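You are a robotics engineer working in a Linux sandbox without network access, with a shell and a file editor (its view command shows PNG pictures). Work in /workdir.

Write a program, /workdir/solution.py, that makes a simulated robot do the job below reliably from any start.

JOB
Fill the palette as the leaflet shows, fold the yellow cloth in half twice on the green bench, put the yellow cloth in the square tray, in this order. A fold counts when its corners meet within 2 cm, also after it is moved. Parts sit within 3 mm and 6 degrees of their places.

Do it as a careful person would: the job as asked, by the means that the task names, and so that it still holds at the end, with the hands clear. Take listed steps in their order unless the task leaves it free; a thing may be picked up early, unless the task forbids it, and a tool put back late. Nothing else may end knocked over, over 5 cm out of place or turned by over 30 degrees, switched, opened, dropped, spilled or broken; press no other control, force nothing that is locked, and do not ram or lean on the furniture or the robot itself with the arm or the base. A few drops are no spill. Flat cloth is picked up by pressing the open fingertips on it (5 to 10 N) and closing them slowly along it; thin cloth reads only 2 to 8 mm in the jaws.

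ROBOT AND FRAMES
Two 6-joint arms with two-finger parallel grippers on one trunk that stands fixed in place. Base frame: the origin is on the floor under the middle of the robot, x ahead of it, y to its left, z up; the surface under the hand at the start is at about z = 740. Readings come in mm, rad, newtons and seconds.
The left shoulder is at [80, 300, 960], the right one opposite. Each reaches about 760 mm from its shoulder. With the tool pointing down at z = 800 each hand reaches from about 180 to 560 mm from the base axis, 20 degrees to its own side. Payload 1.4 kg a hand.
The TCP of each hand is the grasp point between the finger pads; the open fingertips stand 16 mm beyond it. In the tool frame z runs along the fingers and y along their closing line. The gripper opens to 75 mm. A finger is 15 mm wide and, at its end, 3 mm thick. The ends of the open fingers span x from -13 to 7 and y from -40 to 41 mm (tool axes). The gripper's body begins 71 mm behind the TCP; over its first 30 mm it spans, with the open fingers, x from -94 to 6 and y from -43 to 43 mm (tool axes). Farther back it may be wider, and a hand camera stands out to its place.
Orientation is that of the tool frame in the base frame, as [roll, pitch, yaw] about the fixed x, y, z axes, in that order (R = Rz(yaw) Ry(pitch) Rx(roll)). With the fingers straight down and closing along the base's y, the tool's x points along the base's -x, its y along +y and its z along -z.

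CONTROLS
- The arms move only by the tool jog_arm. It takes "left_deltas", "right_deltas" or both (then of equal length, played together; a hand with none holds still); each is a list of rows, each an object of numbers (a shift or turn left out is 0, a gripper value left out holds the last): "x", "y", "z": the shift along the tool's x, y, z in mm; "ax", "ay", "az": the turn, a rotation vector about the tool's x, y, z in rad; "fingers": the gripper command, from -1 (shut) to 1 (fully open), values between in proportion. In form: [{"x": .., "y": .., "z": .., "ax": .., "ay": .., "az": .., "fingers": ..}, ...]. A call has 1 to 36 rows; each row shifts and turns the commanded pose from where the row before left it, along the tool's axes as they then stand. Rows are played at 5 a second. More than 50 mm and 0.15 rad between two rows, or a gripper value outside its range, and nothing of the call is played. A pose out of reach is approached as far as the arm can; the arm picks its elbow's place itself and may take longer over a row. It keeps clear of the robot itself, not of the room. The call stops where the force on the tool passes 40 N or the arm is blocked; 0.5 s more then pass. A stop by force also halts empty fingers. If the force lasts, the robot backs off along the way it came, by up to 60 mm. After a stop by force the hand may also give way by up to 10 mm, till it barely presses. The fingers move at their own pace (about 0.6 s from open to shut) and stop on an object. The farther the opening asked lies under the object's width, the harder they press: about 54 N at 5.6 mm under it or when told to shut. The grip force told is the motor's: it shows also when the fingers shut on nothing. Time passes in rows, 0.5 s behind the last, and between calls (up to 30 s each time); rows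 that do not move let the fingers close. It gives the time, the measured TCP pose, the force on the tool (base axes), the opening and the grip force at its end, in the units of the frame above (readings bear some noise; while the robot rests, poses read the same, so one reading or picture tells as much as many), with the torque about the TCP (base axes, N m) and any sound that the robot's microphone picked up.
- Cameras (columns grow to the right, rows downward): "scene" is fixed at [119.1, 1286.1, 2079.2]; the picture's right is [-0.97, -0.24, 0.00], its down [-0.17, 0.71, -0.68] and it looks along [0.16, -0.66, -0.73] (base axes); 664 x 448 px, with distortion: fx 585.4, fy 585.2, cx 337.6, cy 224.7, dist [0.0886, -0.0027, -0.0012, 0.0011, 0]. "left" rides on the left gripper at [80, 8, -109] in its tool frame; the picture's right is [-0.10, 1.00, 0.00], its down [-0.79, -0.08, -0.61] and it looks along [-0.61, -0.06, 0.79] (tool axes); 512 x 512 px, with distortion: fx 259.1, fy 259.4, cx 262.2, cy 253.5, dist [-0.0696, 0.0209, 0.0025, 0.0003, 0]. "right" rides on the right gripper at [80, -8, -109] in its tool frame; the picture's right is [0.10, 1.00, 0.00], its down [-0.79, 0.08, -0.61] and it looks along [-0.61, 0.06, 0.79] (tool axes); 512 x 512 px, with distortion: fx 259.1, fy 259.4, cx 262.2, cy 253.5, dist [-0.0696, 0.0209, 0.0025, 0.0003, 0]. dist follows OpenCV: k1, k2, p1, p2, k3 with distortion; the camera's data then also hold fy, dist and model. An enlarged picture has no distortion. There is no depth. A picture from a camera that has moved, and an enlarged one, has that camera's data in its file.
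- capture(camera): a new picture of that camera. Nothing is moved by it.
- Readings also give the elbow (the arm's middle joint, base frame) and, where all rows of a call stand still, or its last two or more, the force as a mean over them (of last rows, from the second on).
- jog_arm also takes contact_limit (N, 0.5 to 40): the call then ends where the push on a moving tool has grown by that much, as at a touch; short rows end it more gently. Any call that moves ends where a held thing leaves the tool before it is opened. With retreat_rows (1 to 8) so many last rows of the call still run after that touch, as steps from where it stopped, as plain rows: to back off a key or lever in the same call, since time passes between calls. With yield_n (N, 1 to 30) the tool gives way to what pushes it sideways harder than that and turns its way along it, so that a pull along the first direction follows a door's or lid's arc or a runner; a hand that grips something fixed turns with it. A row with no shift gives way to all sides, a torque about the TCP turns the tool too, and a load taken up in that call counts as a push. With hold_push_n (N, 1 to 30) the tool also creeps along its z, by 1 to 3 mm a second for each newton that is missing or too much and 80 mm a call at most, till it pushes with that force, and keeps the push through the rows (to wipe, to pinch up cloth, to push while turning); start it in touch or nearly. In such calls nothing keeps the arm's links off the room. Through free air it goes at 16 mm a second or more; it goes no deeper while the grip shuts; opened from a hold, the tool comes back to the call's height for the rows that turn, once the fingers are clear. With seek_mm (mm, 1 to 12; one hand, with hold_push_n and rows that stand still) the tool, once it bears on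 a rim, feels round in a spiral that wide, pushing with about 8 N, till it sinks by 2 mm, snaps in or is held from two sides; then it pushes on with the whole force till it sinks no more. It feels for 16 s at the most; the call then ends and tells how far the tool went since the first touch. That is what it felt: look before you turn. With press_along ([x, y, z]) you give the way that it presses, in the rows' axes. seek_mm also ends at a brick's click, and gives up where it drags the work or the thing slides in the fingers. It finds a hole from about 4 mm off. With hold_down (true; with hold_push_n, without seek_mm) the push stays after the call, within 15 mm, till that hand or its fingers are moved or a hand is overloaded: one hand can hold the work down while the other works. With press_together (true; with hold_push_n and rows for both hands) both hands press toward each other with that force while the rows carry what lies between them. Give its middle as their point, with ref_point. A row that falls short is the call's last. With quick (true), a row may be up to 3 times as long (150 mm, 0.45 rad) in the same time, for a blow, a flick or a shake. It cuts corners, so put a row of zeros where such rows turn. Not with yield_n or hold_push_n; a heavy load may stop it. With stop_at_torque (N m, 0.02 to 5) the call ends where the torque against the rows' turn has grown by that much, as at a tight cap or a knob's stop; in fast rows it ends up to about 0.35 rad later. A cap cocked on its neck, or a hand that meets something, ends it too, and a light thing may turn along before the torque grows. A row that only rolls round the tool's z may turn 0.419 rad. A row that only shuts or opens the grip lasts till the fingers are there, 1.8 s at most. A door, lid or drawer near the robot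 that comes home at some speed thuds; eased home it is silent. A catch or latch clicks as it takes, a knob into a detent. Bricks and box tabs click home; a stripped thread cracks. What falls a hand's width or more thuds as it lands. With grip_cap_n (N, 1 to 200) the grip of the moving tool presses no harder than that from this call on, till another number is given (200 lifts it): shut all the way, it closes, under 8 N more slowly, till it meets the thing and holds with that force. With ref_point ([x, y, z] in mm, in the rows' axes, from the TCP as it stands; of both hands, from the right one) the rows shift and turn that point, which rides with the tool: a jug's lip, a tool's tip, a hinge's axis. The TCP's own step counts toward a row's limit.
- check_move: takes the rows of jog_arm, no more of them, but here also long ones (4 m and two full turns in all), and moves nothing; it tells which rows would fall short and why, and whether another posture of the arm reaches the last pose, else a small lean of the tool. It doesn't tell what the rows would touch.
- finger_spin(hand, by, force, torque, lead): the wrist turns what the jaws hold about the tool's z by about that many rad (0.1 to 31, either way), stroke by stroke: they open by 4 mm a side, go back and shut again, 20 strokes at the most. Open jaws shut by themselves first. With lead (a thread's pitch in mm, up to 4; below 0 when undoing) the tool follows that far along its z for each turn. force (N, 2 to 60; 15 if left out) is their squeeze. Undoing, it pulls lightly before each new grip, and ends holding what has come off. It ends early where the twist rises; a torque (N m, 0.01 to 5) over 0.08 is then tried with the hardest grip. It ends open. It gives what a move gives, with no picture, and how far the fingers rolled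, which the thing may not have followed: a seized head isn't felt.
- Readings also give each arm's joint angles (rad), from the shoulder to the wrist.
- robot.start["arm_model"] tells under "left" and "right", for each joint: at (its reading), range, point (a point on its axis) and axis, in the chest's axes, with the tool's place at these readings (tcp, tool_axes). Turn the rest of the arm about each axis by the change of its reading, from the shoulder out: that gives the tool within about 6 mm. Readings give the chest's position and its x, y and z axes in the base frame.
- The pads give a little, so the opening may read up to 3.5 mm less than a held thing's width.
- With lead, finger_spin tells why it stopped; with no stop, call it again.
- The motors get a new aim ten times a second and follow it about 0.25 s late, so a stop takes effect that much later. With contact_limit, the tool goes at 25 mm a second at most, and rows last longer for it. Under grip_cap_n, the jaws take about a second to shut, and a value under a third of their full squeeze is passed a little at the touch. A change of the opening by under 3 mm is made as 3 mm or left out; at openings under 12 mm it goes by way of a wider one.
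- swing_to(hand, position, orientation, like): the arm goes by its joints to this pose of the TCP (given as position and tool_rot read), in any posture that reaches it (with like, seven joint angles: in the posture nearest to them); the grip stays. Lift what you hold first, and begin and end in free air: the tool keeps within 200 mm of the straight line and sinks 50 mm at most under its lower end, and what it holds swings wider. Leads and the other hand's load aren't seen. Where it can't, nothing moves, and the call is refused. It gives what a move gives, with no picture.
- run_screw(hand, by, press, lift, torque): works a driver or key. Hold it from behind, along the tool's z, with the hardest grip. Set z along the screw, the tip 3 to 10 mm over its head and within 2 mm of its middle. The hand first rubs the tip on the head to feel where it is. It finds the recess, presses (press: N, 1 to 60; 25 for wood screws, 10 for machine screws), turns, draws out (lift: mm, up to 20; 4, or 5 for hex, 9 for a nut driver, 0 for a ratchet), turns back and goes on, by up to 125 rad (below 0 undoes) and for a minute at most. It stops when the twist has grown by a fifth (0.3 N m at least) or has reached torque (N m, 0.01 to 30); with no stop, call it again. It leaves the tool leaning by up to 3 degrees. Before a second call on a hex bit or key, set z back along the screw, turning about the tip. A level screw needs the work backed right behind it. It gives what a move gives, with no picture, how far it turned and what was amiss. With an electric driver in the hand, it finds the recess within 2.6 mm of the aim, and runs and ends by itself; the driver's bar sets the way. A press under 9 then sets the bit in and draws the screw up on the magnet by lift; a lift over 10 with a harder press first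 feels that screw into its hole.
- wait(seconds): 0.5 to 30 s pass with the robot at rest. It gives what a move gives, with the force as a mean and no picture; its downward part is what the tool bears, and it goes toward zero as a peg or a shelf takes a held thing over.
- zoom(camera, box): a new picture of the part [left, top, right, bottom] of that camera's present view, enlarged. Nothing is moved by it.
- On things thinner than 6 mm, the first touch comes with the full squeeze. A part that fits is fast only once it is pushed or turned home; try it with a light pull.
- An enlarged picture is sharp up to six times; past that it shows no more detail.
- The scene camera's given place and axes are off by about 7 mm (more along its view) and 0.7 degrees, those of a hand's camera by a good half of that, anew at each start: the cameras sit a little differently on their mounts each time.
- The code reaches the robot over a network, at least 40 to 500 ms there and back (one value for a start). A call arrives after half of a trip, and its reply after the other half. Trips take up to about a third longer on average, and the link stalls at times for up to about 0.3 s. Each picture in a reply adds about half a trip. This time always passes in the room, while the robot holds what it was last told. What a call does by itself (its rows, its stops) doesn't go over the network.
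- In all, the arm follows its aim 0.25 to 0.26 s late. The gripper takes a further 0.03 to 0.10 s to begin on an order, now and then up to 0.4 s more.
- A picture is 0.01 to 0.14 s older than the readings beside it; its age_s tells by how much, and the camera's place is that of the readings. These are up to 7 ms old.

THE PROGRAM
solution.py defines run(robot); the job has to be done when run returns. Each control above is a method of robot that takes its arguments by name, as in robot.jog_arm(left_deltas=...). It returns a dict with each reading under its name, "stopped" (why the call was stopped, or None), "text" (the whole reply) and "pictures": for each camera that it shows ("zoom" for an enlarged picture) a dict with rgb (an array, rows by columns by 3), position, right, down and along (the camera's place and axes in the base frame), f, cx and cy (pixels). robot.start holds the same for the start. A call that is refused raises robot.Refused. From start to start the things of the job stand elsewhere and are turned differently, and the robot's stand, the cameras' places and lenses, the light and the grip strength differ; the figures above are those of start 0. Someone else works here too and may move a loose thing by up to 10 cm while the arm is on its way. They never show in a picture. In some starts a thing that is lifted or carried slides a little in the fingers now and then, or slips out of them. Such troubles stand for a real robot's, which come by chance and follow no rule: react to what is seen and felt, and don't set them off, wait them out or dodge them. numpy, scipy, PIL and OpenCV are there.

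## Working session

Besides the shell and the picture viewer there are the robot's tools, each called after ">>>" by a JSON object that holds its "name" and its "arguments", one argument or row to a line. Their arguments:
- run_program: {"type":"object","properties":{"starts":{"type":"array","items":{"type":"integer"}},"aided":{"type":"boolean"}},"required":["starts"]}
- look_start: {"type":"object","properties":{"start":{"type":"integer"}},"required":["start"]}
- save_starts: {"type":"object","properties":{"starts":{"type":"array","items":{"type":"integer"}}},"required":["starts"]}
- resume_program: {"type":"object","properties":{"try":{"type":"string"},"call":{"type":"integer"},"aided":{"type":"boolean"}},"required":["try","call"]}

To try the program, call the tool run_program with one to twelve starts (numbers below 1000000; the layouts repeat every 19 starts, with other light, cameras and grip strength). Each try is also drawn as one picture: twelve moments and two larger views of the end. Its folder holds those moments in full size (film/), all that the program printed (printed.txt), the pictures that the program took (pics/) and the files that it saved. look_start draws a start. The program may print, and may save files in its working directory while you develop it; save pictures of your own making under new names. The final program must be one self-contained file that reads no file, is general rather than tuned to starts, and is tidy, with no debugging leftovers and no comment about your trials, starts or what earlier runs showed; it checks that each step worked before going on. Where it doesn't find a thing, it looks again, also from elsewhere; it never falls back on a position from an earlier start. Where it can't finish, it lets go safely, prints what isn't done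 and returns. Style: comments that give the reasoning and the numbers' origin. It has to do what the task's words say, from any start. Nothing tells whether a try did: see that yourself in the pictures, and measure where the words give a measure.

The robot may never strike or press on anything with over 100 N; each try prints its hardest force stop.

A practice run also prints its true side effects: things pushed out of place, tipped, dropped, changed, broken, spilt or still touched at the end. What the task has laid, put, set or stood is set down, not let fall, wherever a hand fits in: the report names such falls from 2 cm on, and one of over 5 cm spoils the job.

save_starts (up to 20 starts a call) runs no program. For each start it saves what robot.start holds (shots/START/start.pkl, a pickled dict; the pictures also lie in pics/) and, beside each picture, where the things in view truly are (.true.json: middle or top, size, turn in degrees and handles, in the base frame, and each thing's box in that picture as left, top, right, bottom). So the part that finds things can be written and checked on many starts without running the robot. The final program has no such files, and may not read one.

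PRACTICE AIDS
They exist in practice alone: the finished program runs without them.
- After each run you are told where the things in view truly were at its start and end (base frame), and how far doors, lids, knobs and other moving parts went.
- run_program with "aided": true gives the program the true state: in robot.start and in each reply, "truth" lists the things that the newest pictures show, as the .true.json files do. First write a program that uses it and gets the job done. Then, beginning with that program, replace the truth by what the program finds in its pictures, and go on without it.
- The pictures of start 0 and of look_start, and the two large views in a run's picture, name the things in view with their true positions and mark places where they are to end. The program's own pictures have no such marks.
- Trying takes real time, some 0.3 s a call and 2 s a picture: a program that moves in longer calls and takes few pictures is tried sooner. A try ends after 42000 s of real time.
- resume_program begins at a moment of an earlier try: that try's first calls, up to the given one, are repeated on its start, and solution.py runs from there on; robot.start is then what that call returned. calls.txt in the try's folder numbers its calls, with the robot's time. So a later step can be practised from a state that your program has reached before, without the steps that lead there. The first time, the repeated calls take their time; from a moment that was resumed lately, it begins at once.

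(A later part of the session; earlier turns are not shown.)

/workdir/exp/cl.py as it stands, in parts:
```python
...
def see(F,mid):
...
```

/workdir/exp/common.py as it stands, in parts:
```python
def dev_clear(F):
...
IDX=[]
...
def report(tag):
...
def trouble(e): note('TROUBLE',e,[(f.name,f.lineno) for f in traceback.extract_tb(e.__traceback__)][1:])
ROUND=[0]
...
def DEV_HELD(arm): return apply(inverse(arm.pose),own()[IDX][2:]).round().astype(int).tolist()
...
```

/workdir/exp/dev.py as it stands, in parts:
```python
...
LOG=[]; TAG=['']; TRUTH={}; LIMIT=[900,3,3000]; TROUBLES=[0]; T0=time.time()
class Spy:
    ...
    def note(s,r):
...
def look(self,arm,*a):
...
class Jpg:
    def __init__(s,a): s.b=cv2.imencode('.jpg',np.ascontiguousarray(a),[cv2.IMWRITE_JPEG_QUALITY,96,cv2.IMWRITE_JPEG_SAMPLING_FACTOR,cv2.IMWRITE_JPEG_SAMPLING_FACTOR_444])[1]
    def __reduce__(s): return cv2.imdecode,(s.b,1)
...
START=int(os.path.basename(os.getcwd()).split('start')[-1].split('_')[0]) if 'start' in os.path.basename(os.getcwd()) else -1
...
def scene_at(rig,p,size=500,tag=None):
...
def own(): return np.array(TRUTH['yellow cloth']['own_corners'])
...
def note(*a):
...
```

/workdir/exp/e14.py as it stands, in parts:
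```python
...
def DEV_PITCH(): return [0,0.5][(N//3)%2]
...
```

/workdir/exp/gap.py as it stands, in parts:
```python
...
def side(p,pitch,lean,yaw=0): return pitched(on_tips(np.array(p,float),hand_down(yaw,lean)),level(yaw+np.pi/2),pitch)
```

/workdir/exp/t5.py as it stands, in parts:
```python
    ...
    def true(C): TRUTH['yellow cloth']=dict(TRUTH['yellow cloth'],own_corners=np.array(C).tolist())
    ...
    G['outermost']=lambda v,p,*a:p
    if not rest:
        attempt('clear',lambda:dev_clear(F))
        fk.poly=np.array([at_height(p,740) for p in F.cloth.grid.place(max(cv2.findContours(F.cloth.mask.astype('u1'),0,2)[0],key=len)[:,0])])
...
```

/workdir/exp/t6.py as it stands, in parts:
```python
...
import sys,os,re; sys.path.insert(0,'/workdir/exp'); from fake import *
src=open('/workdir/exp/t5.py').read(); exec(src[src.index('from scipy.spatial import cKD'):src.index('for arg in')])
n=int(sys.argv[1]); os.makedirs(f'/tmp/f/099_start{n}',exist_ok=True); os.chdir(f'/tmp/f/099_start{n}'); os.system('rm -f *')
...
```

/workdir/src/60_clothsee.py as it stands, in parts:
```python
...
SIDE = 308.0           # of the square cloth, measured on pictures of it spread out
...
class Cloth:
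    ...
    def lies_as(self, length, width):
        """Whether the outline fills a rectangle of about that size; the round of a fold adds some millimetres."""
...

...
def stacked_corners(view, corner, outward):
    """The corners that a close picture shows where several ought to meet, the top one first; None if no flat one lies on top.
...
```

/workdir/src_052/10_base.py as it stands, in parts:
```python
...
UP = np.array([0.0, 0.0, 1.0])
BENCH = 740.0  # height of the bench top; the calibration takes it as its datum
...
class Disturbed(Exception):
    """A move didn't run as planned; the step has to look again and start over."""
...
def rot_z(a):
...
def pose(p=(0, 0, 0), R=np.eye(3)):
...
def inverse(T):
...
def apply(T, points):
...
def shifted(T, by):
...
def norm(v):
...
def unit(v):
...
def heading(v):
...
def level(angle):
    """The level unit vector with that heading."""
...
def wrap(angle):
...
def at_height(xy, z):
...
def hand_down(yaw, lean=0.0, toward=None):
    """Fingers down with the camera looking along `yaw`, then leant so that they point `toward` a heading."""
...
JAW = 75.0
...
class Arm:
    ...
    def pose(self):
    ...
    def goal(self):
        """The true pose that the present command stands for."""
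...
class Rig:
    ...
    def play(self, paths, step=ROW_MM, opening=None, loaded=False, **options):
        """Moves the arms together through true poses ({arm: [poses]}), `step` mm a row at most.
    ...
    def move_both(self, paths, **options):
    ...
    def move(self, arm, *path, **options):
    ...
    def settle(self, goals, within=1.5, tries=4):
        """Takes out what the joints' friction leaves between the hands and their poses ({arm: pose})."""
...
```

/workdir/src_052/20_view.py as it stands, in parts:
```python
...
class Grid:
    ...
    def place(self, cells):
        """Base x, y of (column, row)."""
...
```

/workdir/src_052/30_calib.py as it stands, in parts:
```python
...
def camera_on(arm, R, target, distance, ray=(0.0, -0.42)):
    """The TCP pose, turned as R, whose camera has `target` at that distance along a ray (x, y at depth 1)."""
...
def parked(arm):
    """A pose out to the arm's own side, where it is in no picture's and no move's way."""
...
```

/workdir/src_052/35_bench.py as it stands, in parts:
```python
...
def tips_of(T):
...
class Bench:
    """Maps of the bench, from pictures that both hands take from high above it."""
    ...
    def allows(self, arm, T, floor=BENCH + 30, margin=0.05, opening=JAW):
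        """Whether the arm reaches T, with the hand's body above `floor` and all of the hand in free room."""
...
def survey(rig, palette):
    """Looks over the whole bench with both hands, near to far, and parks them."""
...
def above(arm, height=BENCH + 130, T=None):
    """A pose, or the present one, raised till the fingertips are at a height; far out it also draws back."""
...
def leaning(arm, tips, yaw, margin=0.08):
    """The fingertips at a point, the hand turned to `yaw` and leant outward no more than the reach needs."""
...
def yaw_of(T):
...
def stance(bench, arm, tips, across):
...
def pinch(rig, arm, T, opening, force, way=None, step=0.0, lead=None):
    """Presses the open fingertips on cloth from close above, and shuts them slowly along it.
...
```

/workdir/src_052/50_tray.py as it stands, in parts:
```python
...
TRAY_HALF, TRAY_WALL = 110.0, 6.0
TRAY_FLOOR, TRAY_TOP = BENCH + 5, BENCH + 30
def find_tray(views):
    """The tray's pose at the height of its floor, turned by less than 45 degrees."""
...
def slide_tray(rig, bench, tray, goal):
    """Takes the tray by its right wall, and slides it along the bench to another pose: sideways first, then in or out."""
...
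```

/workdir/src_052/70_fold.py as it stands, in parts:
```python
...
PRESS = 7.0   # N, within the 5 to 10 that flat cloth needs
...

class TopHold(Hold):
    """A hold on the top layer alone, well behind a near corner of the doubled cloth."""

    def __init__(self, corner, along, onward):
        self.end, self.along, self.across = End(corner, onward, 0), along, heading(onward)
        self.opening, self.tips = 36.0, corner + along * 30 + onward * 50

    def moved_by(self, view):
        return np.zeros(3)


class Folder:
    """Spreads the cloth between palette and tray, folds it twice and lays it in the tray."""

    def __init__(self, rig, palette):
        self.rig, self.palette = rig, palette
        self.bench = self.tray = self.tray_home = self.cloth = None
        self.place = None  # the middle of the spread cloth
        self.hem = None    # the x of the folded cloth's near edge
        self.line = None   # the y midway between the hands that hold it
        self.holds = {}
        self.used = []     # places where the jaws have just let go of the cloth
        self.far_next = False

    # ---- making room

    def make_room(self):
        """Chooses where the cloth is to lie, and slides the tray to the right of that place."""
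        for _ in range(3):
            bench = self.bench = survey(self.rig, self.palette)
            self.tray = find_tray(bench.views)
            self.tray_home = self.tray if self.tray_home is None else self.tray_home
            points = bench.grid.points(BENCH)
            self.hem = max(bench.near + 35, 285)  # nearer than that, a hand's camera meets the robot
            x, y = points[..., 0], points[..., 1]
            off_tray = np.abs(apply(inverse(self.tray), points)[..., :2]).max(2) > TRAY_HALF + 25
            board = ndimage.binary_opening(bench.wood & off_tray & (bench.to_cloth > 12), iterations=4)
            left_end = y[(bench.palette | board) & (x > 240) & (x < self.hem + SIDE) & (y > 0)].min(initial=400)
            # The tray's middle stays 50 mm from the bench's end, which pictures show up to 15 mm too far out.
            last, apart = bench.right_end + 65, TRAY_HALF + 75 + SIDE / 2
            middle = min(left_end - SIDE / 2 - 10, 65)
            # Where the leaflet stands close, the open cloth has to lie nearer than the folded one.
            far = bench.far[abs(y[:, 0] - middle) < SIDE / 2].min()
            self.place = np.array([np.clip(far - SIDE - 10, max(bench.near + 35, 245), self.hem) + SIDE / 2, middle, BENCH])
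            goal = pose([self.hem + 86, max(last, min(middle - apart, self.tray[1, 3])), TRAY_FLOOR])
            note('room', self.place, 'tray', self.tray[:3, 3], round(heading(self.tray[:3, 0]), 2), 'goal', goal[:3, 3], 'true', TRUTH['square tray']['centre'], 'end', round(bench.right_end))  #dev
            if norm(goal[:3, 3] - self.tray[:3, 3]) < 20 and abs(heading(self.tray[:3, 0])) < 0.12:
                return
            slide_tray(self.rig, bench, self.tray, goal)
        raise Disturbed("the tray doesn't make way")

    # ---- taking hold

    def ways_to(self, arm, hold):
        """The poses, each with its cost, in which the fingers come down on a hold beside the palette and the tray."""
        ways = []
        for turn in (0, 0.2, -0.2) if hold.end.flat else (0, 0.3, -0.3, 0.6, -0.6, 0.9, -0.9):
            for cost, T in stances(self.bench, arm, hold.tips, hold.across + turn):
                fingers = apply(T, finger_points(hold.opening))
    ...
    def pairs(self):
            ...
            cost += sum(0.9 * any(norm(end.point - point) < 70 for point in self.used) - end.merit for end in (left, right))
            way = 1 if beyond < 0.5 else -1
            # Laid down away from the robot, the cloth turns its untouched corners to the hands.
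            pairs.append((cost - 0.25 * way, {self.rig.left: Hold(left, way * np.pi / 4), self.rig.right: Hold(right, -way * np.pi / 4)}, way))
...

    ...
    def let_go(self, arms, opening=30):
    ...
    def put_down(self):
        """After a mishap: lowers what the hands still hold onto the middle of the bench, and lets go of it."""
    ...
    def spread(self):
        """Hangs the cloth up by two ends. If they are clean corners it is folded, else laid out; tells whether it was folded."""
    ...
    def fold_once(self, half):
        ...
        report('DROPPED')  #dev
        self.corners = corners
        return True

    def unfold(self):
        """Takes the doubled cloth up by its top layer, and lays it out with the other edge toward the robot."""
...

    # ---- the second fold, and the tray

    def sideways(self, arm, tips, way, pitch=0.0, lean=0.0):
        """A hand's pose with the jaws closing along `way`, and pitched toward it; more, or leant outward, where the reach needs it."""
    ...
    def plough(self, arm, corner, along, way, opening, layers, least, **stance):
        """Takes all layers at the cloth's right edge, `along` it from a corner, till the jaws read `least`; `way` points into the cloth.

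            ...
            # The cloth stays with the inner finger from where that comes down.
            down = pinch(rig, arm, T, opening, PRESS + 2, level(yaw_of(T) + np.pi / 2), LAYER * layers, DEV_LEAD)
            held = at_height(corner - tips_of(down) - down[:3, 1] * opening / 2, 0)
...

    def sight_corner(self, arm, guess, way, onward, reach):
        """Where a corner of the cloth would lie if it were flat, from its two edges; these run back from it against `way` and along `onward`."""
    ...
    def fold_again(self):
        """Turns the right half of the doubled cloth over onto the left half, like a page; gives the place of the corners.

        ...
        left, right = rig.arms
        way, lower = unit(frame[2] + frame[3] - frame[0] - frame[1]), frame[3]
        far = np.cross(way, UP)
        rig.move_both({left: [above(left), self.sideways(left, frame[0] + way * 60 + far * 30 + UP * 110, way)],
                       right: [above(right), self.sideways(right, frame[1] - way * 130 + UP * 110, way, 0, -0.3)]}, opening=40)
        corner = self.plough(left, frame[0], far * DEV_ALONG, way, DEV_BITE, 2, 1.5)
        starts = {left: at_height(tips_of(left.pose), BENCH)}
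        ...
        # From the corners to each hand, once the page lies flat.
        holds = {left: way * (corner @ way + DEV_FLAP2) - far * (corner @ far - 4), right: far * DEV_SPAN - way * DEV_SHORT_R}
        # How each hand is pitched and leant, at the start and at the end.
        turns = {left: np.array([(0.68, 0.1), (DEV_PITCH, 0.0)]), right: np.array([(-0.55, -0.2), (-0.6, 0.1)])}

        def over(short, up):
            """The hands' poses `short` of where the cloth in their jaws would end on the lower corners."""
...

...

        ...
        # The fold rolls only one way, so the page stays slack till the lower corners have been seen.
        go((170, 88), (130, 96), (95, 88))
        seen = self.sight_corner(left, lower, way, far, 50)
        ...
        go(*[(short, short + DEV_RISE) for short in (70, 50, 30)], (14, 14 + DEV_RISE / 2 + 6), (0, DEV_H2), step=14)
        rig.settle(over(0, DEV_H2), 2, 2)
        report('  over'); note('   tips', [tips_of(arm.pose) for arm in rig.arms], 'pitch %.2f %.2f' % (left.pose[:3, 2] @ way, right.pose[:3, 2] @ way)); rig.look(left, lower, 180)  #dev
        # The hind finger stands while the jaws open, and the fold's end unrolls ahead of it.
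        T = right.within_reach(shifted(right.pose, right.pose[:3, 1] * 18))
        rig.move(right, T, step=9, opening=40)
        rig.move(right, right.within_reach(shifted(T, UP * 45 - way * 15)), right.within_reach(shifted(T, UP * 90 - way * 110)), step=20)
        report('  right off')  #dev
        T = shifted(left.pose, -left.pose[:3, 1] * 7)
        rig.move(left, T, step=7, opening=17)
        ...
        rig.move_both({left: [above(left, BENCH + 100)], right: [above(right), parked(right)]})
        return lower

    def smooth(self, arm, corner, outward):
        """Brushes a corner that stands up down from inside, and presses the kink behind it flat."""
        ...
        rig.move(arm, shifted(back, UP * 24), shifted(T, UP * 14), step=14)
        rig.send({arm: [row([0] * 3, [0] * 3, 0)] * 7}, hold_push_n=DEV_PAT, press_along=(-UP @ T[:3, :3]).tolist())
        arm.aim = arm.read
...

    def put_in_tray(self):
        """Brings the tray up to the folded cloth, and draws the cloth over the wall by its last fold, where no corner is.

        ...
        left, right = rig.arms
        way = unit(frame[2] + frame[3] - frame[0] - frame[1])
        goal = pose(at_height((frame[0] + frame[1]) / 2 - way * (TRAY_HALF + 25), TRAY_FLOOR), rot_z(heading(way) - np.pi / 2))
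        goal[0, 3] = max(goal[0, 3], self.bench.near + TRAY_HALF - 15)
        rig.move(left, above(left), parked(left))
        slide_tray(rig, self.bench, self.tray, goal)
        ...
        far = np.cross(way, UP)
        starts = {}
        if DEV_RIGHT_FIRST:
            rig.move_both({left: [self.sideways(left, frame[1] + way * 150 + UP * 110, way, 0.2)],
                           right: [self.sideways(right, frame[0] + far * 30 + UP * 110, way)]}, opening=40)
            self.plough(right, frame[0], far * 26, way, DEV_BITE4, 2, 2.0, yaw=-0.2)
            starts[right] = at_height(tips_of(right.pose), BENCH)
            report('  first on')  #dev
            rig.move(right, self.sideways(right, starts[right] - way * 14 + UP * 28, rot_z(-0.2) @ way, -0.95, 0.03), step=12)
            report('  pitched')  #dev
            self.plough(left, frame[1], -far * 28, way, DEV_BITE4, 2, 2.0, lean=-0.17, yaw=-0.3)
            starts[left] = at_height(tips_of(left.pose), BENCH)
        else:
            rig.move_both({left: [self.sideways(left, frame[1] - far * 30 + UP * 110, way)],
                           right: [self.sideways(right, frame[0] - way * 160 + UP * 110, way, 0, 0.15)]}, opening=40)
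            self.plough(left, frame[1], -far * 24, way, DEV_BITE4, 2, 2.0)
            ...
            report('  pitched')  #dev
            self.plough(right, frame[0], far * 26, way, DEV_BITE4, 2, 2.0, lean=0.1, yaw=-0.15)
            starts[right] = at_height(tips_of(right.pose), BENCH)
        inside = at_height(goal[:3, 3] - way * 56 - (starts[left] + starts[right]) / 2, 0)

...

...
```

```bash
cd /workdir; cat > /tmp/ed.py <<'EOF'
import re
p='/workdir/src/70_fold.py'; s=open(p).read()
def cut(a,b,new=''):
    global s
    i=s.index(a); j=s.index(b,i) if b else len(s); s=s[:i]+new+s[j:]
def sub(a,b):
    global s
    assert s.count(a)==1,(a,s.count(a)); s=s.replace(a,b)
cut('class TopHold(Hold):','class Folder:')
sub('''        self.far_next = False
''','''        self.far_next = False
        self.folds = 0     # that the cloth has, well made or not
        self.in_tray = False
        self.misses = 0    # rounds of spreading since the cloth last lay open
''')
cut('    def make_room(self):','    # ---- taking hold','''    def look_round(self):
        self.bench = survey(self.rig, self.palette)
        self.tray = find_tray(self.bench.views)
        note('tray', self.tray[:3, 3], round(heading(self.tray[:3, 0]), 2), 'true', TRUTH['square tray']['centre'], TRUTH['square tray']['yaw'], 'log', len(LOG))  #dev

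    def move_tray(self, goal, within, turn):
        """Slides the tray till it is seen to stand near a pose; it may swivel in the jaws on its way."""
        for _ in range(5):
            miss = inverse(goal) @ self.tray
            left_over = wrap(4 * heading(miss[:3, 0])) / 4
            if norm(miss[:3, 3]) < within and abs(left_over) < turn:
                return
            note('slide to', goal[:3, 3], round(heading(goal[:3, 0]), 2))  #dev
            try:
                slide_tray(self.rig, self.bench, self.tray, pose(goal[:3, 3], rot_z(-left_over) @ self.tray[:3, :3]))
            except Disturbed:
                note('TROUBLE slide', traceback.format_exc()[-200:])  #dev
                self.put_down()
            self.look_round()
        raise Disturbed("the tray doesn't go where it is wanted")

    def make_room(self):
        """Chooses where the cloth is to lie, and slides the tray to the right of that place."""
        self.look_round()
        bench, points = self.bench, Bench.grid.points(BENCH)
        if self.place is None:
            self.tray_home = self.tray
            self.hem = max(bench.near + 35, 285)  # nearer than that, a hand's camera meets the robot
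            x, y = points[..., 0], points[..., 1]
            off_tray = np.abs(apply(inverse(self.tray), points)[..., :2]).max(2) > TRAY_HALF + 25
            board = ndimage.binary_opening(bench.wood & off_tray & (bench.to_cloth > 12), iterations=4)
            left_end = y[(bench.palette | board) & (x > 240) & (x < self.hem + SIDE) & (y > 0)].min(initial=400)
            middle = min(left_end - SIDE / 2 - 10, 65)
            # Where the leaflet stands close, the open cloth has to lie nearer than the folded one.
            far = bench.far[abs(y[:, 0] - middle) < SIDE / 2].min()
            self.place = np.array([np.clip(far - SIDE - 10, max(bench.near + 35, 245), self.hem) + SIDE / 2, middle, BENCH])
        # The tray's middle stays 50 mm from the bench's end, which pictures show up to 15 mm too far out.
        aside = max(bench.right_end + 65, min(self.place[1] - SIDE / 2 - 75 - TRAY_HALF, self.tray[1, 3]))
        note('room', self.place, 'end', round(bench.right_end))  #dev
        self.move_tray(pose([self.hem + 86, aside, TRAY_FLOOR]), 22, 0.14)

''')
sub('''            way = 1 if beyond < 0.5 else -1
''','''            cost += 0.2 * min(self.misses, 3) * self.chance.normal()  # the same choice might lead to the same heap again
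            way = 1 if beyond < 0.5 else -1
''')
sub('''        self.rig, self.palette = rig, palette
''','''        self.rig, self.palette, self.chance = rig, palette, np.random.default_rng(0)
''')
sub('''        self.corners = corners
        return True
''','''        self.corners = corners
        return True
''')
cut('    def unfold(self):','    # ---- the second fold, and the tray','''    def pat_border(self):
        """Presses down the ridge that is left behind the top layer's border; the open fingers do two places at once."""
        rig, arm = self.rig, self.rig.left
        start, end = self.corners[arm], self.corners[rig.right]
        way = unit(start - end)
        far = np.cross(way, UP)
        rig.move(rig.right, above(rig.right), parked(rig.right))
        for site in np.linspace(start - way * 54, end + way * 54, 3):
            rig.move(arm, *[self.sideways(arm, site + far * 38 + UP * up, way) for up in (50, 22)], opening=JAW)
            rig.play({arm: [self.sideways(arm, site + far * 28 + UP * up, way) for up in (0, 24)]}, step=8)
        rig.move(arm, above(arm, BENCH + 70))

    # ---- checking a fold, and undoing it

    def close_views(self, corner, outward, leans):
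        """Pictures of a corner of the folded cloth, from outside it and from above, by the hand on its side."""
        arm = self.rig.left if outward[1] > 0 else self.rig.right
        for lean in leans:
            for turn in (0, 0.3, -0.3, 0.6, -0.6, 0.9, -0.9):
                T = above(arm, BENCH + 55, camera_on(arm, hand_down(heading(-outward) + turn, lean), corner, 190, (0, -0.35)))
                if self.bench.allows(arm, T, BENCH + 45, 0.04):
                    self.rig.move(arm, T, opening=JAW)
                    yield self.rig.look(arm, corner, 170)
                    break

    def gap_at(self, corner, outward, leans=(0.32, 0.05), hidden=()):
        """How far apart the corners lie that ought to meet there, along with some that were seen before they were covered."""
        gaps = []
        for view in self.close_views(corner, outward, leans):
            points = stacked_corners(view, corner, outward)
            if points is None:
                gaps.append(np.inf)
                continue
            points, ray = np.vstack([points, *hidden]), unit(points[0] - view.pose[:3, 3])
            points = points - np.outer(points @ ray, ray)  # a picture doesn't tell how far away they are
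            gaps.append(norm(points[:, None] - points).max())
            note('  GAP', len(LOG) - 1, round(gaps[-1]), 'seen', round(norm(points[:len(points) - len(hidden), None] - points[:len(points) - len(hidden)]).max()))  #dev
        return max(gaps, default=np.inf)

    def turn_over(self, corner, outward, way, *stations):
        """The left hand takes the top layer alone behind a corner, and carries it through stations (way gone, height)."""
        rig, arm = self.rig, self.rig.left
        seen = next((stacked_corners(view, corner, outward) for view in self.close_views(corner, outward, [0.05])), None)
        site = at_height(corner - outward * 60 if seen is None else seen[0] - outward * 42, corner[2])
        T = stance(self.bench, arm, site, heading(way))
        if T is None:
            raise Disturbed("the hand can't get at the cloth")
        rig.move(arm, above(arm, BENCH + 55, T), opening=32)
        pinch(rig, arm, T, 32, PRESS - 1)
        note('  TOP', site, 'w', arm.width, 'held', np.round(sorted(apply(inverse(arm.pose), own()), key=norm)).tolist(), 'log', len(LOG) - 1)  #dev
        if arm.width > 1.2:
            rig.play({arm: [leaning(arm, site + UP * 45, yaw_of(T))]}, step=20)
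            for go, up in stations:
                rig.move(arm, leaning(arm, at_height(site + go, BENCH + up), yaw_of(T)), step=35)
                report('   over'); scene_at(rig, self.place + [-50, 0, 60], 600)  #dev
        self.let_go([arm])

    def open_up(self):
        """Undoes the folds far enough for the cloth to be spread anew."""
        rig, frame = self.rig, self.cloth.frame()
        way = unit(frame[2] + frame[3] - frame[0] - frame[1])
        far = np.cross(way, UP)
        corner, outward = frame[3], unit(way - far)
        rig.move(rig.right, parked(rig.right))
        folds, self.folds = self.folds, 0
        if self.in_tray or DEV_SHAKE():
            to = at_height(self.place - corner, 0)
            self.turn_over(at_height(corner, TRAY_FLOOR if self.in_tray else BENCH), outward, way, (to * 0, 200), (to - far * 150, 420), (to - far * 20, 250), (to + far * 120, 30))
            return
        if folds > 1:
            self.turn_over(corner, outward, way, (-way * 50, 95), (-way * 130, 105), (-way * 200, 60), (-way * 245, 14))
        self.turn_over(corner, outward, far, (far * 50, 95), (far * 130, 105), (far * 200, 60), (far * 240, 14))

''')
sub('''LAYER * layers, DEV_LEAD)''','''DEV_STEP(arm, layers), 2.0)''')
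sub('''far * DEV_ALONG, way, DEV_BITE, 2, 1.5)''','''far * DEV_ALONG, way, DEV_BITE, 2, 2.35)''')
sub('''way, lower = unit(frame[2] + frame[3] - frame[0] - frame[1]), frame[3]
        far = np.cross(way, UP)
''','''way = unit(frame[2] + frame[3] - frame[0] - frame[1])
        far = np.cross(way, UP)
        lower = frame[3] - way * 12  # outlines show too large, and the plough drags the cloth a little
''')
sub('''(corner @ far - 4)''','''(corner @ far - 1)''')
sub('''(-0.6, 0.1)])}''','''(-0.7, 0.1)])}''')
cut('''        go((170, 88), (130, 96), (95, 88))''','''        rig.settle(over(0, DEV_H2), 2, 2)''','''        go((170, 88), (130, 96), (95, 88), (70, 80), (50, 62), (34, 46))
        seen = self.sight_corner(left, lower, way, far, 40)
        report('  close'); note('   lower', lower, 'seen', seen, 'holds', holds[left][:2], 'held', DEV_HELD(left))  #dev
        lower = lower if seen is None or norm(seen - lower) > 30 else seen
        go((14, 26), (0, DEV_H2), step=12)
''')
sub('''right.pose[:3, 1] * 18))
        rig.move(right, T, step=9, opening=40)''','''right.pose[:3, 1] * 8))
        rig.move(right, T, step=8, opening=22)''')
sub('''        T = shifted(left.pose, -left.pose[:3, 1] * 7)''','''        left.aim = left.read
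        T = shifted(left.pose, -left.pose[:3, 1] * 7)''')
sub('''        return lower
''','''        return lower - way * 3  # the bottom corner lies a little short of the one above it
''')
cut('''        goal = pose(at_height((frame[0] + frame[1]) / 2''','''        starts = {}''','''        goal = pose(at_height((frame[0] + frame[1]) / 2 - way * (TRAY_HALF + 32), TRAY_FLOOR), rot_z(heading(way) - np.pi / 2))
        goal[0, 3] = max(goal[0, 3], self.bench.near + TRAY_HALF - 15)
        rig.move(left, above(left), parked(left))
        self.move_tray(goal, 14, 0.1)
        self.in_tray = True
        far = np.cross(way, UP)
''')
sub('''right: [self.sideways(right, frame[0] - way * 160 + UP * 110, way, 0, 0.15)]}''','''right: [self.sideways(right, frame[0] + far * 30 - way * 160 + UP * 110, way, 0, 0.15)]}''')
sub('''self.plough(right, frame[0], far * 26, way, DEV_BITE4, 2, 2.0, lean=0.1, yaw=-0.15)''','''self.plough(right, frame[0] + way * 28, far * 26, way, DEV_BITE4, 2, 2.0, lean=0.1, yaw=-0.15)''')
sub('''self.plough(left, frame[1], -far * 28, way, DEV_BITE4, 2, 2.0, lean=-0.17, yaw=-0.3)''','''self.plough(left, frame[1] + way * 15, -far * 28, way, DEV_BITE4, 2, 2.0, lean=-0.17, yaw=-0.3)''')
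sub('''inside = at_height(goal[:3, 3] - way * 56''','''inside = at_height(self.tray[:3, 3] - way * 56''')
sub('''hold_push_n=DEV_PAT''','''hold_push_n=4''')
open(p,'w').write(s)
EOF
python3 /tmp/ed.py
cat > exp/e35.py <<'EOF'
ORDER=[19,6,9,2,10,21,25,14,28,38,44,47]; N=ORDER.index(START) if START in ORDER and 'N' not in os.environ else int(os.environ.get('N',0))
DEV_BITE=[36,40][N//2%2]; DEV_ALONG=26; DEV_FLAP2=8; DEV_H2=14; DEV_PITCH=0.8
DEV_RIGHT_FIRST=N//4%2; DEV_SPAN=132; DEV_SHORT_R=44; DEV_BITE4=40
DEV_WAY=[[(0.03,36),(0.12,52)],[(0.5,55)],[(0.85,48)],[(0.94,40),(1,26)]]
def DEV_STEP(arm,layers): return [1.0,2.0][N%2] if TAG[0]=='fold2' and arm.side>0 else 2.0
def DEV_SHAKE(): return N%3==2
def second(F): return F.fold_again()
NL,NR=level(0.75*np.pi),level(1.25*np.pi)
def attempt(F,now):
    rig=F.rig; L,R=rig.arms; I=lambda D:np.round(D).astype(int).tolist()
    TAG[0]='round%d'%ROUND[0]; ROUND[0]+=1; F.holds={}
    see(F,F.place if F.cloth is None else F.cloth.middle if F.folds else F.place)
    if F.folds:
        TAG[0]='open%d'%ROUND[0]; F.open_up(); print('open',end=' ')
        if F.in_tray: F.make_room(); F.in_tray=False
        return
    F.misses+=1
    if not F.spread(): print('spread',end=' '); return
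    F.misses=0; F.folds=1
    TAG[0]='pat'; F.pat_border(); report('PAT'); TAG[0]='check1'
    g=[F.gap_at(F.corners[a],o,[0.2]) for a,o in ((L,NL),(R,NR))]
    c=see(F,at_height([F.hem+80,F.place[1]],BENCH)); D=report('FOLD1'); print('fold1',I(D[:2]),I(np.minimum(g,99)),c.lies_as(SIDE,SIDE/2),*now())
    if D[1]>32: return
    TAG[0]='fold2'; low=F.fold_again(); F.folds=2; TAG[0]='stack'; D=report('FOLD2'); g=F.gap_at(low,NL,hidden=[low]); print('  fold2',I(D[-1]),I(min(g,99)),*now())
    if 16<D[-1]<32:
        F.smooth(L,low,NL); D=report('PAT2'); g=F.gap_at(low,NL,hidden=[low]); print('  pat',I(D[-1]),I(min(g,99)))
    c=see(F,low+[75,-75,0])
    if D[-1]>34: return
    TAG[0]='tray'; F.put_in_tray(); D=report('TRAY'); TAG[0]='intray'; rig.move(R,parked(R))
    c=see(F,F.tray[:3,3]); rig.move(R,parked(R)); g=F.gap_at(c.frame()[3],NL,(0.2,-0.05)); print('  tray',I(D[-1]),I(min(g,99)),*now())
    if D[-1]>20: return
    F.move_tray(F.tray_home,20,0.2); print('HOME',I(report('HOME')[-1])); return True
def main(rig,pal):
    LIMIT[:]=[rig.robot.time+3000,8,time.time()-T0+2500]; F=Folder(rig,pal); now=lambda:('call',rig.robot.calls,round(time.time()-T0))
    TAG[0]='room'; F.make_room(); dev_clear(F)
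    while time.time()-T0<2100:
        try:
            if attempt(F,now): return
        except Disturbed as e:
            trouble(e); print('!'+str(e)[:30],end=' '); F.put_down()
EOF
sed -i 's/cv2.IMWRITE_JPEG_QUALITY,96/cv2.IMWRITE_JPEG_QUALITY,93/' exp/dev.py
./mk.sh exp/common.py exp/e35.py; sed -n '/def fold_again/,/def smooth/p' src/70_fold.py; cat exp/fake.py
```

```text
names ok
    def fold_again(self):
        """Turns the right half of the doubled cloth over onto the left half, like a page; gives the place of the corners.

        The left hand takes the two corners: it can end with its fingers pointing back along the
        page, which then slides out of them without a bend. The right hand takes the first fold's end.
        """
        rig, frame = self.rig, self.cloth.frame()
        left, right = rig.arms
        way = unit(frame[2] + frame[3] - frame[0] - frame[1])
        far = np.cross(way, UP)
        lower = frame[3] - way * 12  # outlines show too large, and the plough drags the cloth a little
        rig.move_both({left: [above(left), self.sideways(left, frame[0] + way * 60 + far * 30 + UP * 110, way)],
                       right: [above(right), self.sideways(right, frame[1] - way * 130 + UP * 110, way, 0, -0.3)]}, opening=40)
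        corner = self.plough(left, frame[0], far * DEV_ALONG, way, DEV_BITE, 2, 2.35)
        starts = {left: at_height(tips_of(left.pose), BENCH)}
        rig.move(left, self.sideways(left, starts[left] + way * 8 + UP * 28, way, 0.15), step=12)
        report('  lifted'); note('   held', DEV_HELD(left)); rig.look(left, starts[left] + corner * 0.6, 130)  #dev
        # Pitched to the left, this hand makes room for the other one. It draws the fold's end along a little.
        rig.move(left, self.sideways(left, starts[left] + way * 30 + UP * 34, way, 0.68, 0.1), step=12)
        self.plough(right, frame[1] + (way - far) * 20, -far * 20, way, 38, 2, 1.2, lean=-0.2)
        starts[right] = at_height(tips_of(right.pose), BENCH) + far * 15
        # From the corners to each hand, once the page lies flat.
        holds = {left: way * (corner @ way + DEV_FLAP2) - far * (corner @ far - 1), right: far * DEV_SPAN - way * DEV_SHORT_R}
        # How each hand is pitched and leant, at the start and at the end.
        turns = {left: np.array([(0.68, 0.1), (DEV_PITCH, 0.0)]), right: np.array([(-0.55, -0.2), (-0.7, 0.1)])}

        def over(short, up):
            """The hands' poses `short` of where the cloth in their jaws would end on the lower corners."""
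            share = 1 - short / (SIDE - 64)
            return {arm: self.sideways(arm, start + share * (lower + holds[arm] - start) + UP * max(up, 26 * (arm is right)), way,
                                       *turns[arm][0] + share * (turns[arm][1] - turns[arm][0])) for arm, start in starts.items()}

        def go(*stations, step=22):
            rig.move_both({arm: [over(*station)[arm] for station in stations] for arm in rig.arms}, step=step)
            if min(left.width, right.width) < 1:
                raise Disturbed("the cloth slipped out of a hand")

        go((210, 60), step=15)
        report('  up'); note('   held', DEV_HELD(left))  #dev
        # The fold rolls only one way, so the page stays slack till the lower corners have been seen.
        go((170, 88), (130, 96), (95, 88), (70, 80), (50, 62), (34, 46))
        seen = self.sight_corner(left, lower, way, far, 40)
        report('  close'); note('   lower', lower, 'seen', seen, 'holds', holds[left][:2], 'held', DEV_HELD(left))  #dev
        lower = lower if seen is None or norm(seen - lower) > 30 else seen
        go((14, 26), (0, DEV_H2), step=12)
        rig.settle(over(0, DEV_H2), 2, 2)
        report('  over'); note('   tips', [tips_of(arm.pose) for arm in rig.arms], 'pitch %.2f %.2f' % (left.pose[:3, 2] @ way, right.pose[:3, 2] @ way)); rig.look(left, lower, 180)  #dev
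        # The hind finger stands while the jaws open, and the fold's end unrolls ahead of it.
        T = right.within_reach(shifted(right.pose, right.pose[:3, 1] * 8))
        rig.move(right, T, step=8, opening=22)
        rig.move(right, right.within_reach(shifted(T, UP * 45 - way * 15)), right.within_reach(shifted(T, UP * 90 - way * 110)), step=20)
        report('  right off')  #dev
        left.aim = left.read
        T = shifted(left.pose, -left.pose[:3, 1] * 7)
        rig.move(left, T, step=7, opening=17)
        rig.move(left, shifted(T, way * 34 + UP * 12), shifted(T, way * 50 + UP * 50), step=10)
        report('  free'); rig.look(left, lower, 180)  #dev
        rig.move_both({left: [above(left, BENCH + 100)], right: [above(right), parked(right)]})
        return lower - way * 3  # the bottom corner lies a little short of the one above it

    def smooth(self, arm, corner, outward):
"kinematic stand-in for the robot, with a drawn flat cloth; catches crashes and reach problems offline"
import sys,os,pickle,numpy as np,cv2
from scipy.spatial.transform import Rotation
class Refused(Exception): pass
class Fake:
    Refused=Refused
    def __init__(s,n,G):
        s.G=G; s.start=pickle.load(open(f'/workdir/shots/{n}/start.pkl','rb')); s.t=0; s.T={}; s.w={}; s.mount={}; s.poly=None; s.shut=2.0; s.rig=None
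        for a in ('left','right'):
            s.T[a]=G['pose'](s.start[a+'_position'],Rotation.from_euler('xyz',s.start[a+'_tool_rot']).as_matrix()); s.w[a]=75.
            s.mount[a]=G['inverse'](s.T[a])@G['camera_pose'](s.start['pictures'][a])
    def reply(s):
        r=dict(time=s.t,stopped=None,text='',pictures={})
        for a in s.T:
            r[a+'_position']=s.T[a][:3,3].round(1).tolist(); r[a+'_tool_rot']=Rotation.from_matrix(s.T[a][:3,:3]).as_euler('xyz').tolist(); r[a+'_gripper_width']=s.w[a]; r[a+'_ft_force']=[0,0,0]
        return r
    def wait(s,seconds): s.t+=seconds; return s.reply()
    def jog_arm(s,left_deltas=None,right_deltas=None,**k):
        G=s.G
        if left_deltas and right_deltas: assert len(left_deltas)==len(right_deltas)
        for i in range(len(left_deltas or right_deltas)):
            if i and getattr(s,'watch',None): s.watch()
            for a,r in [(a,rows[i]) for a,rows in (('left',left_deltas),('right',right_deltas)) if rows]:
                p=[r.get(c,0) for c in 'xyz']; v=[r.get('a'+c,0) for c in 'xyz']; q=3 if k.get('quick') else 1; assert np.linalg.norm(p)<=50*q and np.linalg.norm(v)<=.15*q
                s.T[a]=s.T[a]@G['pose'](p,G['rot'](v))
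                if 'fingers' in r: s.w[a]=max(s.shut,(r['fingers']+1)/2*75)
        s.t+=0.2*len(left_deltas or right_deltas)+.9; return s.reply()
    def capture(s,camera):
        G=s.G; p=dict(s.start['pictures'][camera]); 
        if camera!='scene':
            C=s.T[camera]@s.mount[camera]; p.update(position=C[:3,3],right=C[:3,0],down=C[:3,1],along=C[:3,2])
            arm=getattr(s.rig,camera); img=np.zeros((512,512,3),'u1'); img[:]=np.array([130,150,125])/arm.white_balance
            if s.poly is not None:
                P=np.vstack([np.linspace(a,b,30) for a,b in zip(s.poly,np.roll(s.poly,-1,0))]); loc=G['apply'](G['inverse'](arm.true_of(s.T[camera])@arm.mount),P)
                cv2.fillPoly(img,[arm.lens.pixels(loc).clip(-3000,3000).round().astype('i4')],[int(x) for x in (np.array([220,180,40])/arm.white_balance).clip(0,255)])
            p['rgb']=img
        s.t+=.3; return dict(pictures={camera:p},stopped=None,text='')
    def zoom(s,camera,box):
        p=s.capture(camera)['pictures'][camera]; return dict(pictures={'zoom':p},stopped=None,text='')
```

```bash
cd /workdir; python3 - <<'EOF'
p='/workdir/src/70_fold.py'; s=open(p).read()
s=s.replace("self.folds = 0     # that the cloth has, well made or not\n        self.in_tray = False","self.folded = self.in_tray = False  # well or not")
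s=s.replace("        folds, self.folds = self.folds, 0\n","        self.folded = False\n").replace("if folds > 1:","if norm(frame[3] - frame[0]) < 0.8 * SIDE:")
open(p,'w').write(s)
p='/workdir/exp/e35.py'; s=open(p).read()
s=s.replace("; F.folds=2","").replace("F.folds=1","F.folded=True").replace("F.folds","F.folded"); open(p,'w').write(s)
s=open('/workdir/exp/t5.py').read()
s=s[:s.index("    if not rest:\n        attempt('clear'")]+'''    G['stacked_corners']=lambda v,c,o:np.array([c,c])
    fk.poly=sq(at_height([F.hem+77+float(os.environ.get('DX',-10)),F.place[1]],740),78,154,turn); true(fk.poly[[3,0,0,3]]); fk.shut=4; IDX[:]=[0,1,2,3]
    F.corners={Lf:fk.poly[3],R:fk.poly[0]}; mid=F.place-[70,0,0]; os.system('rm -f notes.txt')
    def views(c,o,leans):
        k=len(list(F.close_views(c,o,leans))); assert k==len(leans),k
    rig.move_both({a:[leaning(a,F.corners[a]+[30,-a.side*25,65],-a.side*1.57,0.03)] for a in rig.arms})
    attempt('pat',F.pat_border); attempt('check1',lambda:[views(F.corners[a],o,[0.2]) for a,o in ((Lf,NL),(R,NR))])
    G['DEV_SHAKE']=lambda:False
    attempt('open1',lambda:(see(F,mid),F.open_up()))
    attempt('fold2',lambda:(see(F,mid),second(F)))
    fk.poly=sq(at_height([F.hem+67,F.place[1]+72],740),78,82,turn); fk.shut=8; true(fk.poly[[3,3,3,3]]); mid=fk.poly.mean(0)
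    attempt('check2',lambda:views(fk.poly[3],NL,(0.32,0.05)))
    attempt('smooth',lambda:F.smooth(Lf,fk.poly[3],NL))
    attempt('open2',lambda:(see(F,mid),F.open_up()))
    G['DEV_SHAKE']=lambda:True
    attempt('shake',lambda:(see(F,mid),F.open_up()))
    attempt('tray',lambda:(see(F,mid),F.put_in_tray()))
    sys.stdout.flush(); os.system(r"grep -h PLOUGH notes.txt | sed 's/.*PLOUGH \\(.\\).*lean \\([^[]*\\).*/\\1 \\2/' | tr '\\n' ' '; grep -h TROUB notes.txt; echo")
    fk.poly=sq(F.tray[:3,3],78,82,turn); mid=fk.poly.mean(0)
    attempt('intray',lambda:(see(F,mid),rig.move(R,parked(R)),views(fk.poly[3],NL,(0.2,-0.05))))
    attempt('out',lambda:(see(F,mid),F.open_up()))
    attempt('room',F.make_room); attempt('home',lambda:F.move_tray(F.tray_home,20,0.2))
'''
open('/workdir/exp/t7.py','w').write(s)
EOF
./mk.sh exp/common.py exp/e35.py; ls runs | grep ^044 | tr '\n' ' '; (N=0 timeout 280 python3 exp/t7.py 044:6:55 > /tmp/o1 2>&1 &  N=4 timeout 280 python3 exp/t7.py 044:9:60:0.08 > /tmp/o2 2>&1; wait); cat /tmp/o1 /tmp/o2
```

```text
names ok
044_start0 044_start10 044_start13 044_start14 044_start16 044_start17 044_start2 044_start3 044_start4 044_start6 044_start7 044_start9    room ok 14 {'gap': (99, 1), 'wrist': (591, 1), 'x': (314, 1)}
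6 [439.  49. 740.] [ 337. -138.  745.] [ 371. -290.  745.] 193 -399 [451. 832. 862. 862. 862. 862.]
   pat ok 21 {'gap': (64, 8), 'wrist': (174, 8), 'x': (203, 14)}
   check1 ok 8 {'gap': (99, 16), 'wrist': (314, 19), 'x': (226, 19)}
   open1 ok 38 {'wrist': (285, 22), 'x': (231, 22), 'gap': (99, 32)}
   fold2 ok 64 {'gap': (22, 84), 'wrist': (215, 83), 'x': (186, 76)}
   check2 ok 6 {'gap': (96, 102), 'wrist': (295, 102), 'x': (225, 102)}
   smooth ok 9 {'gap': (62, 105), 'wrist': (272, 105), 'x': (255, 107)}
   open2 ok 65 {'wrist': (318, 109), 'x': (205, 127), 'gap': (99, 110)}
   shake ok 44 {'gap': (99, 158), 'wrist': (322, 164), 'x': (205, 176)}
   tray ok 79 {'gap': (1, 229), 'wrist': (185, 233), 'x': (181, 223)}
l 0.0 0.0  r 0.2 0.0  l 0.0 0.0  r 0.1 -0.15  
   intray ok 16 {'gap': (99, 239), 'wrist': (318, 243), 'x': (233, 251)}
   out ok 41 {'gap': (99, 255), 'wrist': (318, 260), 'x': (253, 255)}
   room ok 13 {'gap': (99, 284), 'wrist': (320, 284), 'x': (330, 284)}
   home ok 11 {'gap': (99, 290), 'wrist': (356, 293), 'x': (322, 295)}
   room ok 11 {'wrist': (353, 1), 'x': (357, 1), 'gap': (99, 1)}
9 [439.  65. 740.] [ 394. -240.  745.] [ 371. -274.  745.] 241 -402 [451. 862. 862. 862. 862. 862.]
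   pat ok 20 {'gap': (63, 8), 'wrist': (177, 8), 'x': (193, 10)}
   check1 ok 9 {'gap': (99, 16), 'wrist': (324, 19), 'x': (208, 19)}
   open1 ok 38 {'wrist': (297, 22), 'x': (217, 22), 'gap': (99, 32)}
   fold2 ok 62 {'gap': (20, 83), 'wrist': (220, 83), 'x': (177, 95)}
   check2 ok 6 {'gap': (99, 99), 'wrist': (304, 102), 'x': (211, 102)}
   smooth ok 9 {'gap': (63, 105), 'wrist': (275, 105), 'x': (249, 107)}
   open2 ok 65 {'wrist': (313, 109), 'x': (197, 126), 'gap': (99, 110)}
   shake ok 44 {'gap': (99, 160), 'wrist': (321, 164), 'x': (198, 176)}
   tray ok 76 {'gap': (10, 220), 'wrist': (201, 221), 'x': (196, 224)}
l 0.0 0.08  r 0.2 0.08  r 0.0 -0.12  l 0.17 -0.22  
   intray ok 16 {'gap': (99, 239), 'wrist': (317, 243), 'x': (236, 251)}
   out ok 40 {'gap': (99, 255), 'wrist': (317, 260), 'x': (257, 255)}
   room ok 13 {'gap': (99, 284), 'wrist': (311, 284), 'x': (355, 284)}
   home ok 9 {'gap': (99, 290), 'wrist': (459, 295), 'x': (340, 293)}
```

```bash
cd /workdir; python3 - <<'EOF'
p='/workdir/src/70_fold.py'; s=open(p).read()
i=s.index("        starts = {}\n        if DEV_RIGHT_FIRST"); j=s.index("        inside = at_height(self.tray")
s=s[:i]+'''        rig.move_both({left: [self.sideways(left, frame[1] + way * 150 + UP * 110, way, 0.2)],
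                       right: [self.sideways(right, frame[0] + far * 30 + UP * 110, way)]}, opening=40)
        self.plough(right, frame[0], far * 26, way, DEV_BITE4, 2, 2.0, yaw=-0.2)
        starts = {right: at_height(tips_of(right.pose), BENCH)}
        report('  first on')  #dev
        # Pitched to the right, this hand makes room for the other one. It draws out what the plough has pushed together.
        rig.move(right, self.sideways(right, starts[right] - way * 24 + UP * 28, rot_z(-0.2) @ way, -0.95, 0.03), step=12)
        report('  pitched')  #dev
        self.plough(left, frame[1] + way * 10, -far * 28, way, DEV_BITE4, 2, 2.0, lean=-0.17, yaw=-0.3)
        starts[left] = at_height(tips_of(left.pose), BENCH)
'''+s[j:]
open(p,'w').write(s)
s=open('/workdir/exp/e35.py').read().replace("DEV_RIGHT_FIRST=N//4%2; ","").replace("DEV_BITE4=40","DEV_BITE4=[40,34][N//4%2]"); open('/workdir/exp/e35.py','w').write(s)
EOF
./mk.sh exp/common.py exp/e35.py; (N=0 timeout 280 python3 exp/t7.py 044:4:-29 > /tmp/o1 2>&1 &  N=4 timeout 280 python3 exp/t7.py 044:14:60:-0.08 > /tmp/o2 2>&1; wait); cat /tmp/o1 /tmp/o2
```

```text
names ok
   room ok 13 {'wrist': (302, 1), 'x': (296, 1), 'gap': (99, 1)}
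4 [439. -29. 740.] [ 307. -306.  745.] [ 371. -368.  745.] 163 -504 [790. 784. 817. 862. 664. 634.]
   pat ok 22 {'gap': (64, 8), 'wrist': (160, 8), 'x': (203, 12)}
   check1 ok 11 {'gap': (99, 16), 'wrist': (301, 19), 'x': (225, 19)}
   open1 ok 37 {'wrist': (276, 22), 'x': (233, 22), 'gap': (99, 32)}
   fold2 ok 66 {'gap': (11, 84), 'wrist': (192, 83), 'x': (162, 69)}
   check2 ok 6 {'wrist': (287, 102), 'x': (222, 102)}
   smooth ok 9 {'gap': (68, 105), 'wrist': (262, 105), 'x': (255, 107)}
   open2 ok 66 {'wrist': (300, 115), 'x': (205, 127), 'gap': (99, 110)}
   shake ok 42 {'gap': (99, 158), 'wrist': (300, 164), 'x': (205, 176)}
   tray ok 82 {'gap': (13, 220), 'wrist': (183, 221), 'x': (182, 224)}
l 0.3 -0.5  r 0.2 0.0  r 0.0 -0.2  l 0.02 -0.3  
   intray ok 17 {'gap': (99, 239), 'wrist': (309, 243), 'x': (230, 251)}
   out ok 44 {'gap': (99, 255), 'wrist': (309, 260), 'x': (258, 255)}
   room ok 13 {'gap': (99, 284), 'wrist': (314, 284), 'x': (328, 284)}
   home ok 10 {'gap': (99, 290), 'wrist': (423, 293), 'x': (302, 295)}
   room ok 12 {'wrist': (373, 1), 'x': (345, 4), 'gap': (99, 1)}
14 [439.  65. 740.] [ 352. -210.  745.] [ 371. -274.  745.] 193 -351 [451. 451. 862. 862. 862. 862.]
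   pat ok 21 {'gap': (63, 8), 'wrist': (166, 8), 'x': (193, 14)}
   check1 ok 8 {'gap': (99, 16), 'wrist': (299, 19), 'x': (223, 19)}
   open1 ok 38 {'wrist': (271, 22), 'x': (228, 22), 'gap': (99, 32)}
   fold2 ok 63 {'gap': (20, 84), 'wrist': (200, 83), 'x': (184, 69)}
   check2 ok 6 {'wrist': (285, 102), 'x': (230, 102), 'gap': (99, 102)}
   smooth ok 9 {'gap': (68, 105), 'wrist': (263, 105), 'x': (262, 107)}
   open2 ok 65 {'gap': (99, 109), 'wrist': (308, 109), 'x': (206, 127)}
   shake ok 44 {'gap': (99, 160), 'wrist': (313, 164), 'x': (206, 176)}
   tray ok 76 {'gap': (16, 220), 'wrist': (205, 221), 'x': (164, 224)}
l 0.0 -0.08  r 0.2 -0.08  r 0.0 -0.28  l 0.17 -0.38  
   intray ok 16 {'gap': (99, 239), 'wrist': (310, 243), 'x': (223, 251)}
   out ok 41 {'gap': (99, 255), 'wrist': (310, 260), 'x': (243, 255)}
   room ok 13 {'gap': (99, 284), 'wrist': (309, 284), 'x': (305, 284)}
   home ok 10 {'gap': (99, 290), 'wrist': (379, 293), 'x': (356, 295)}
```

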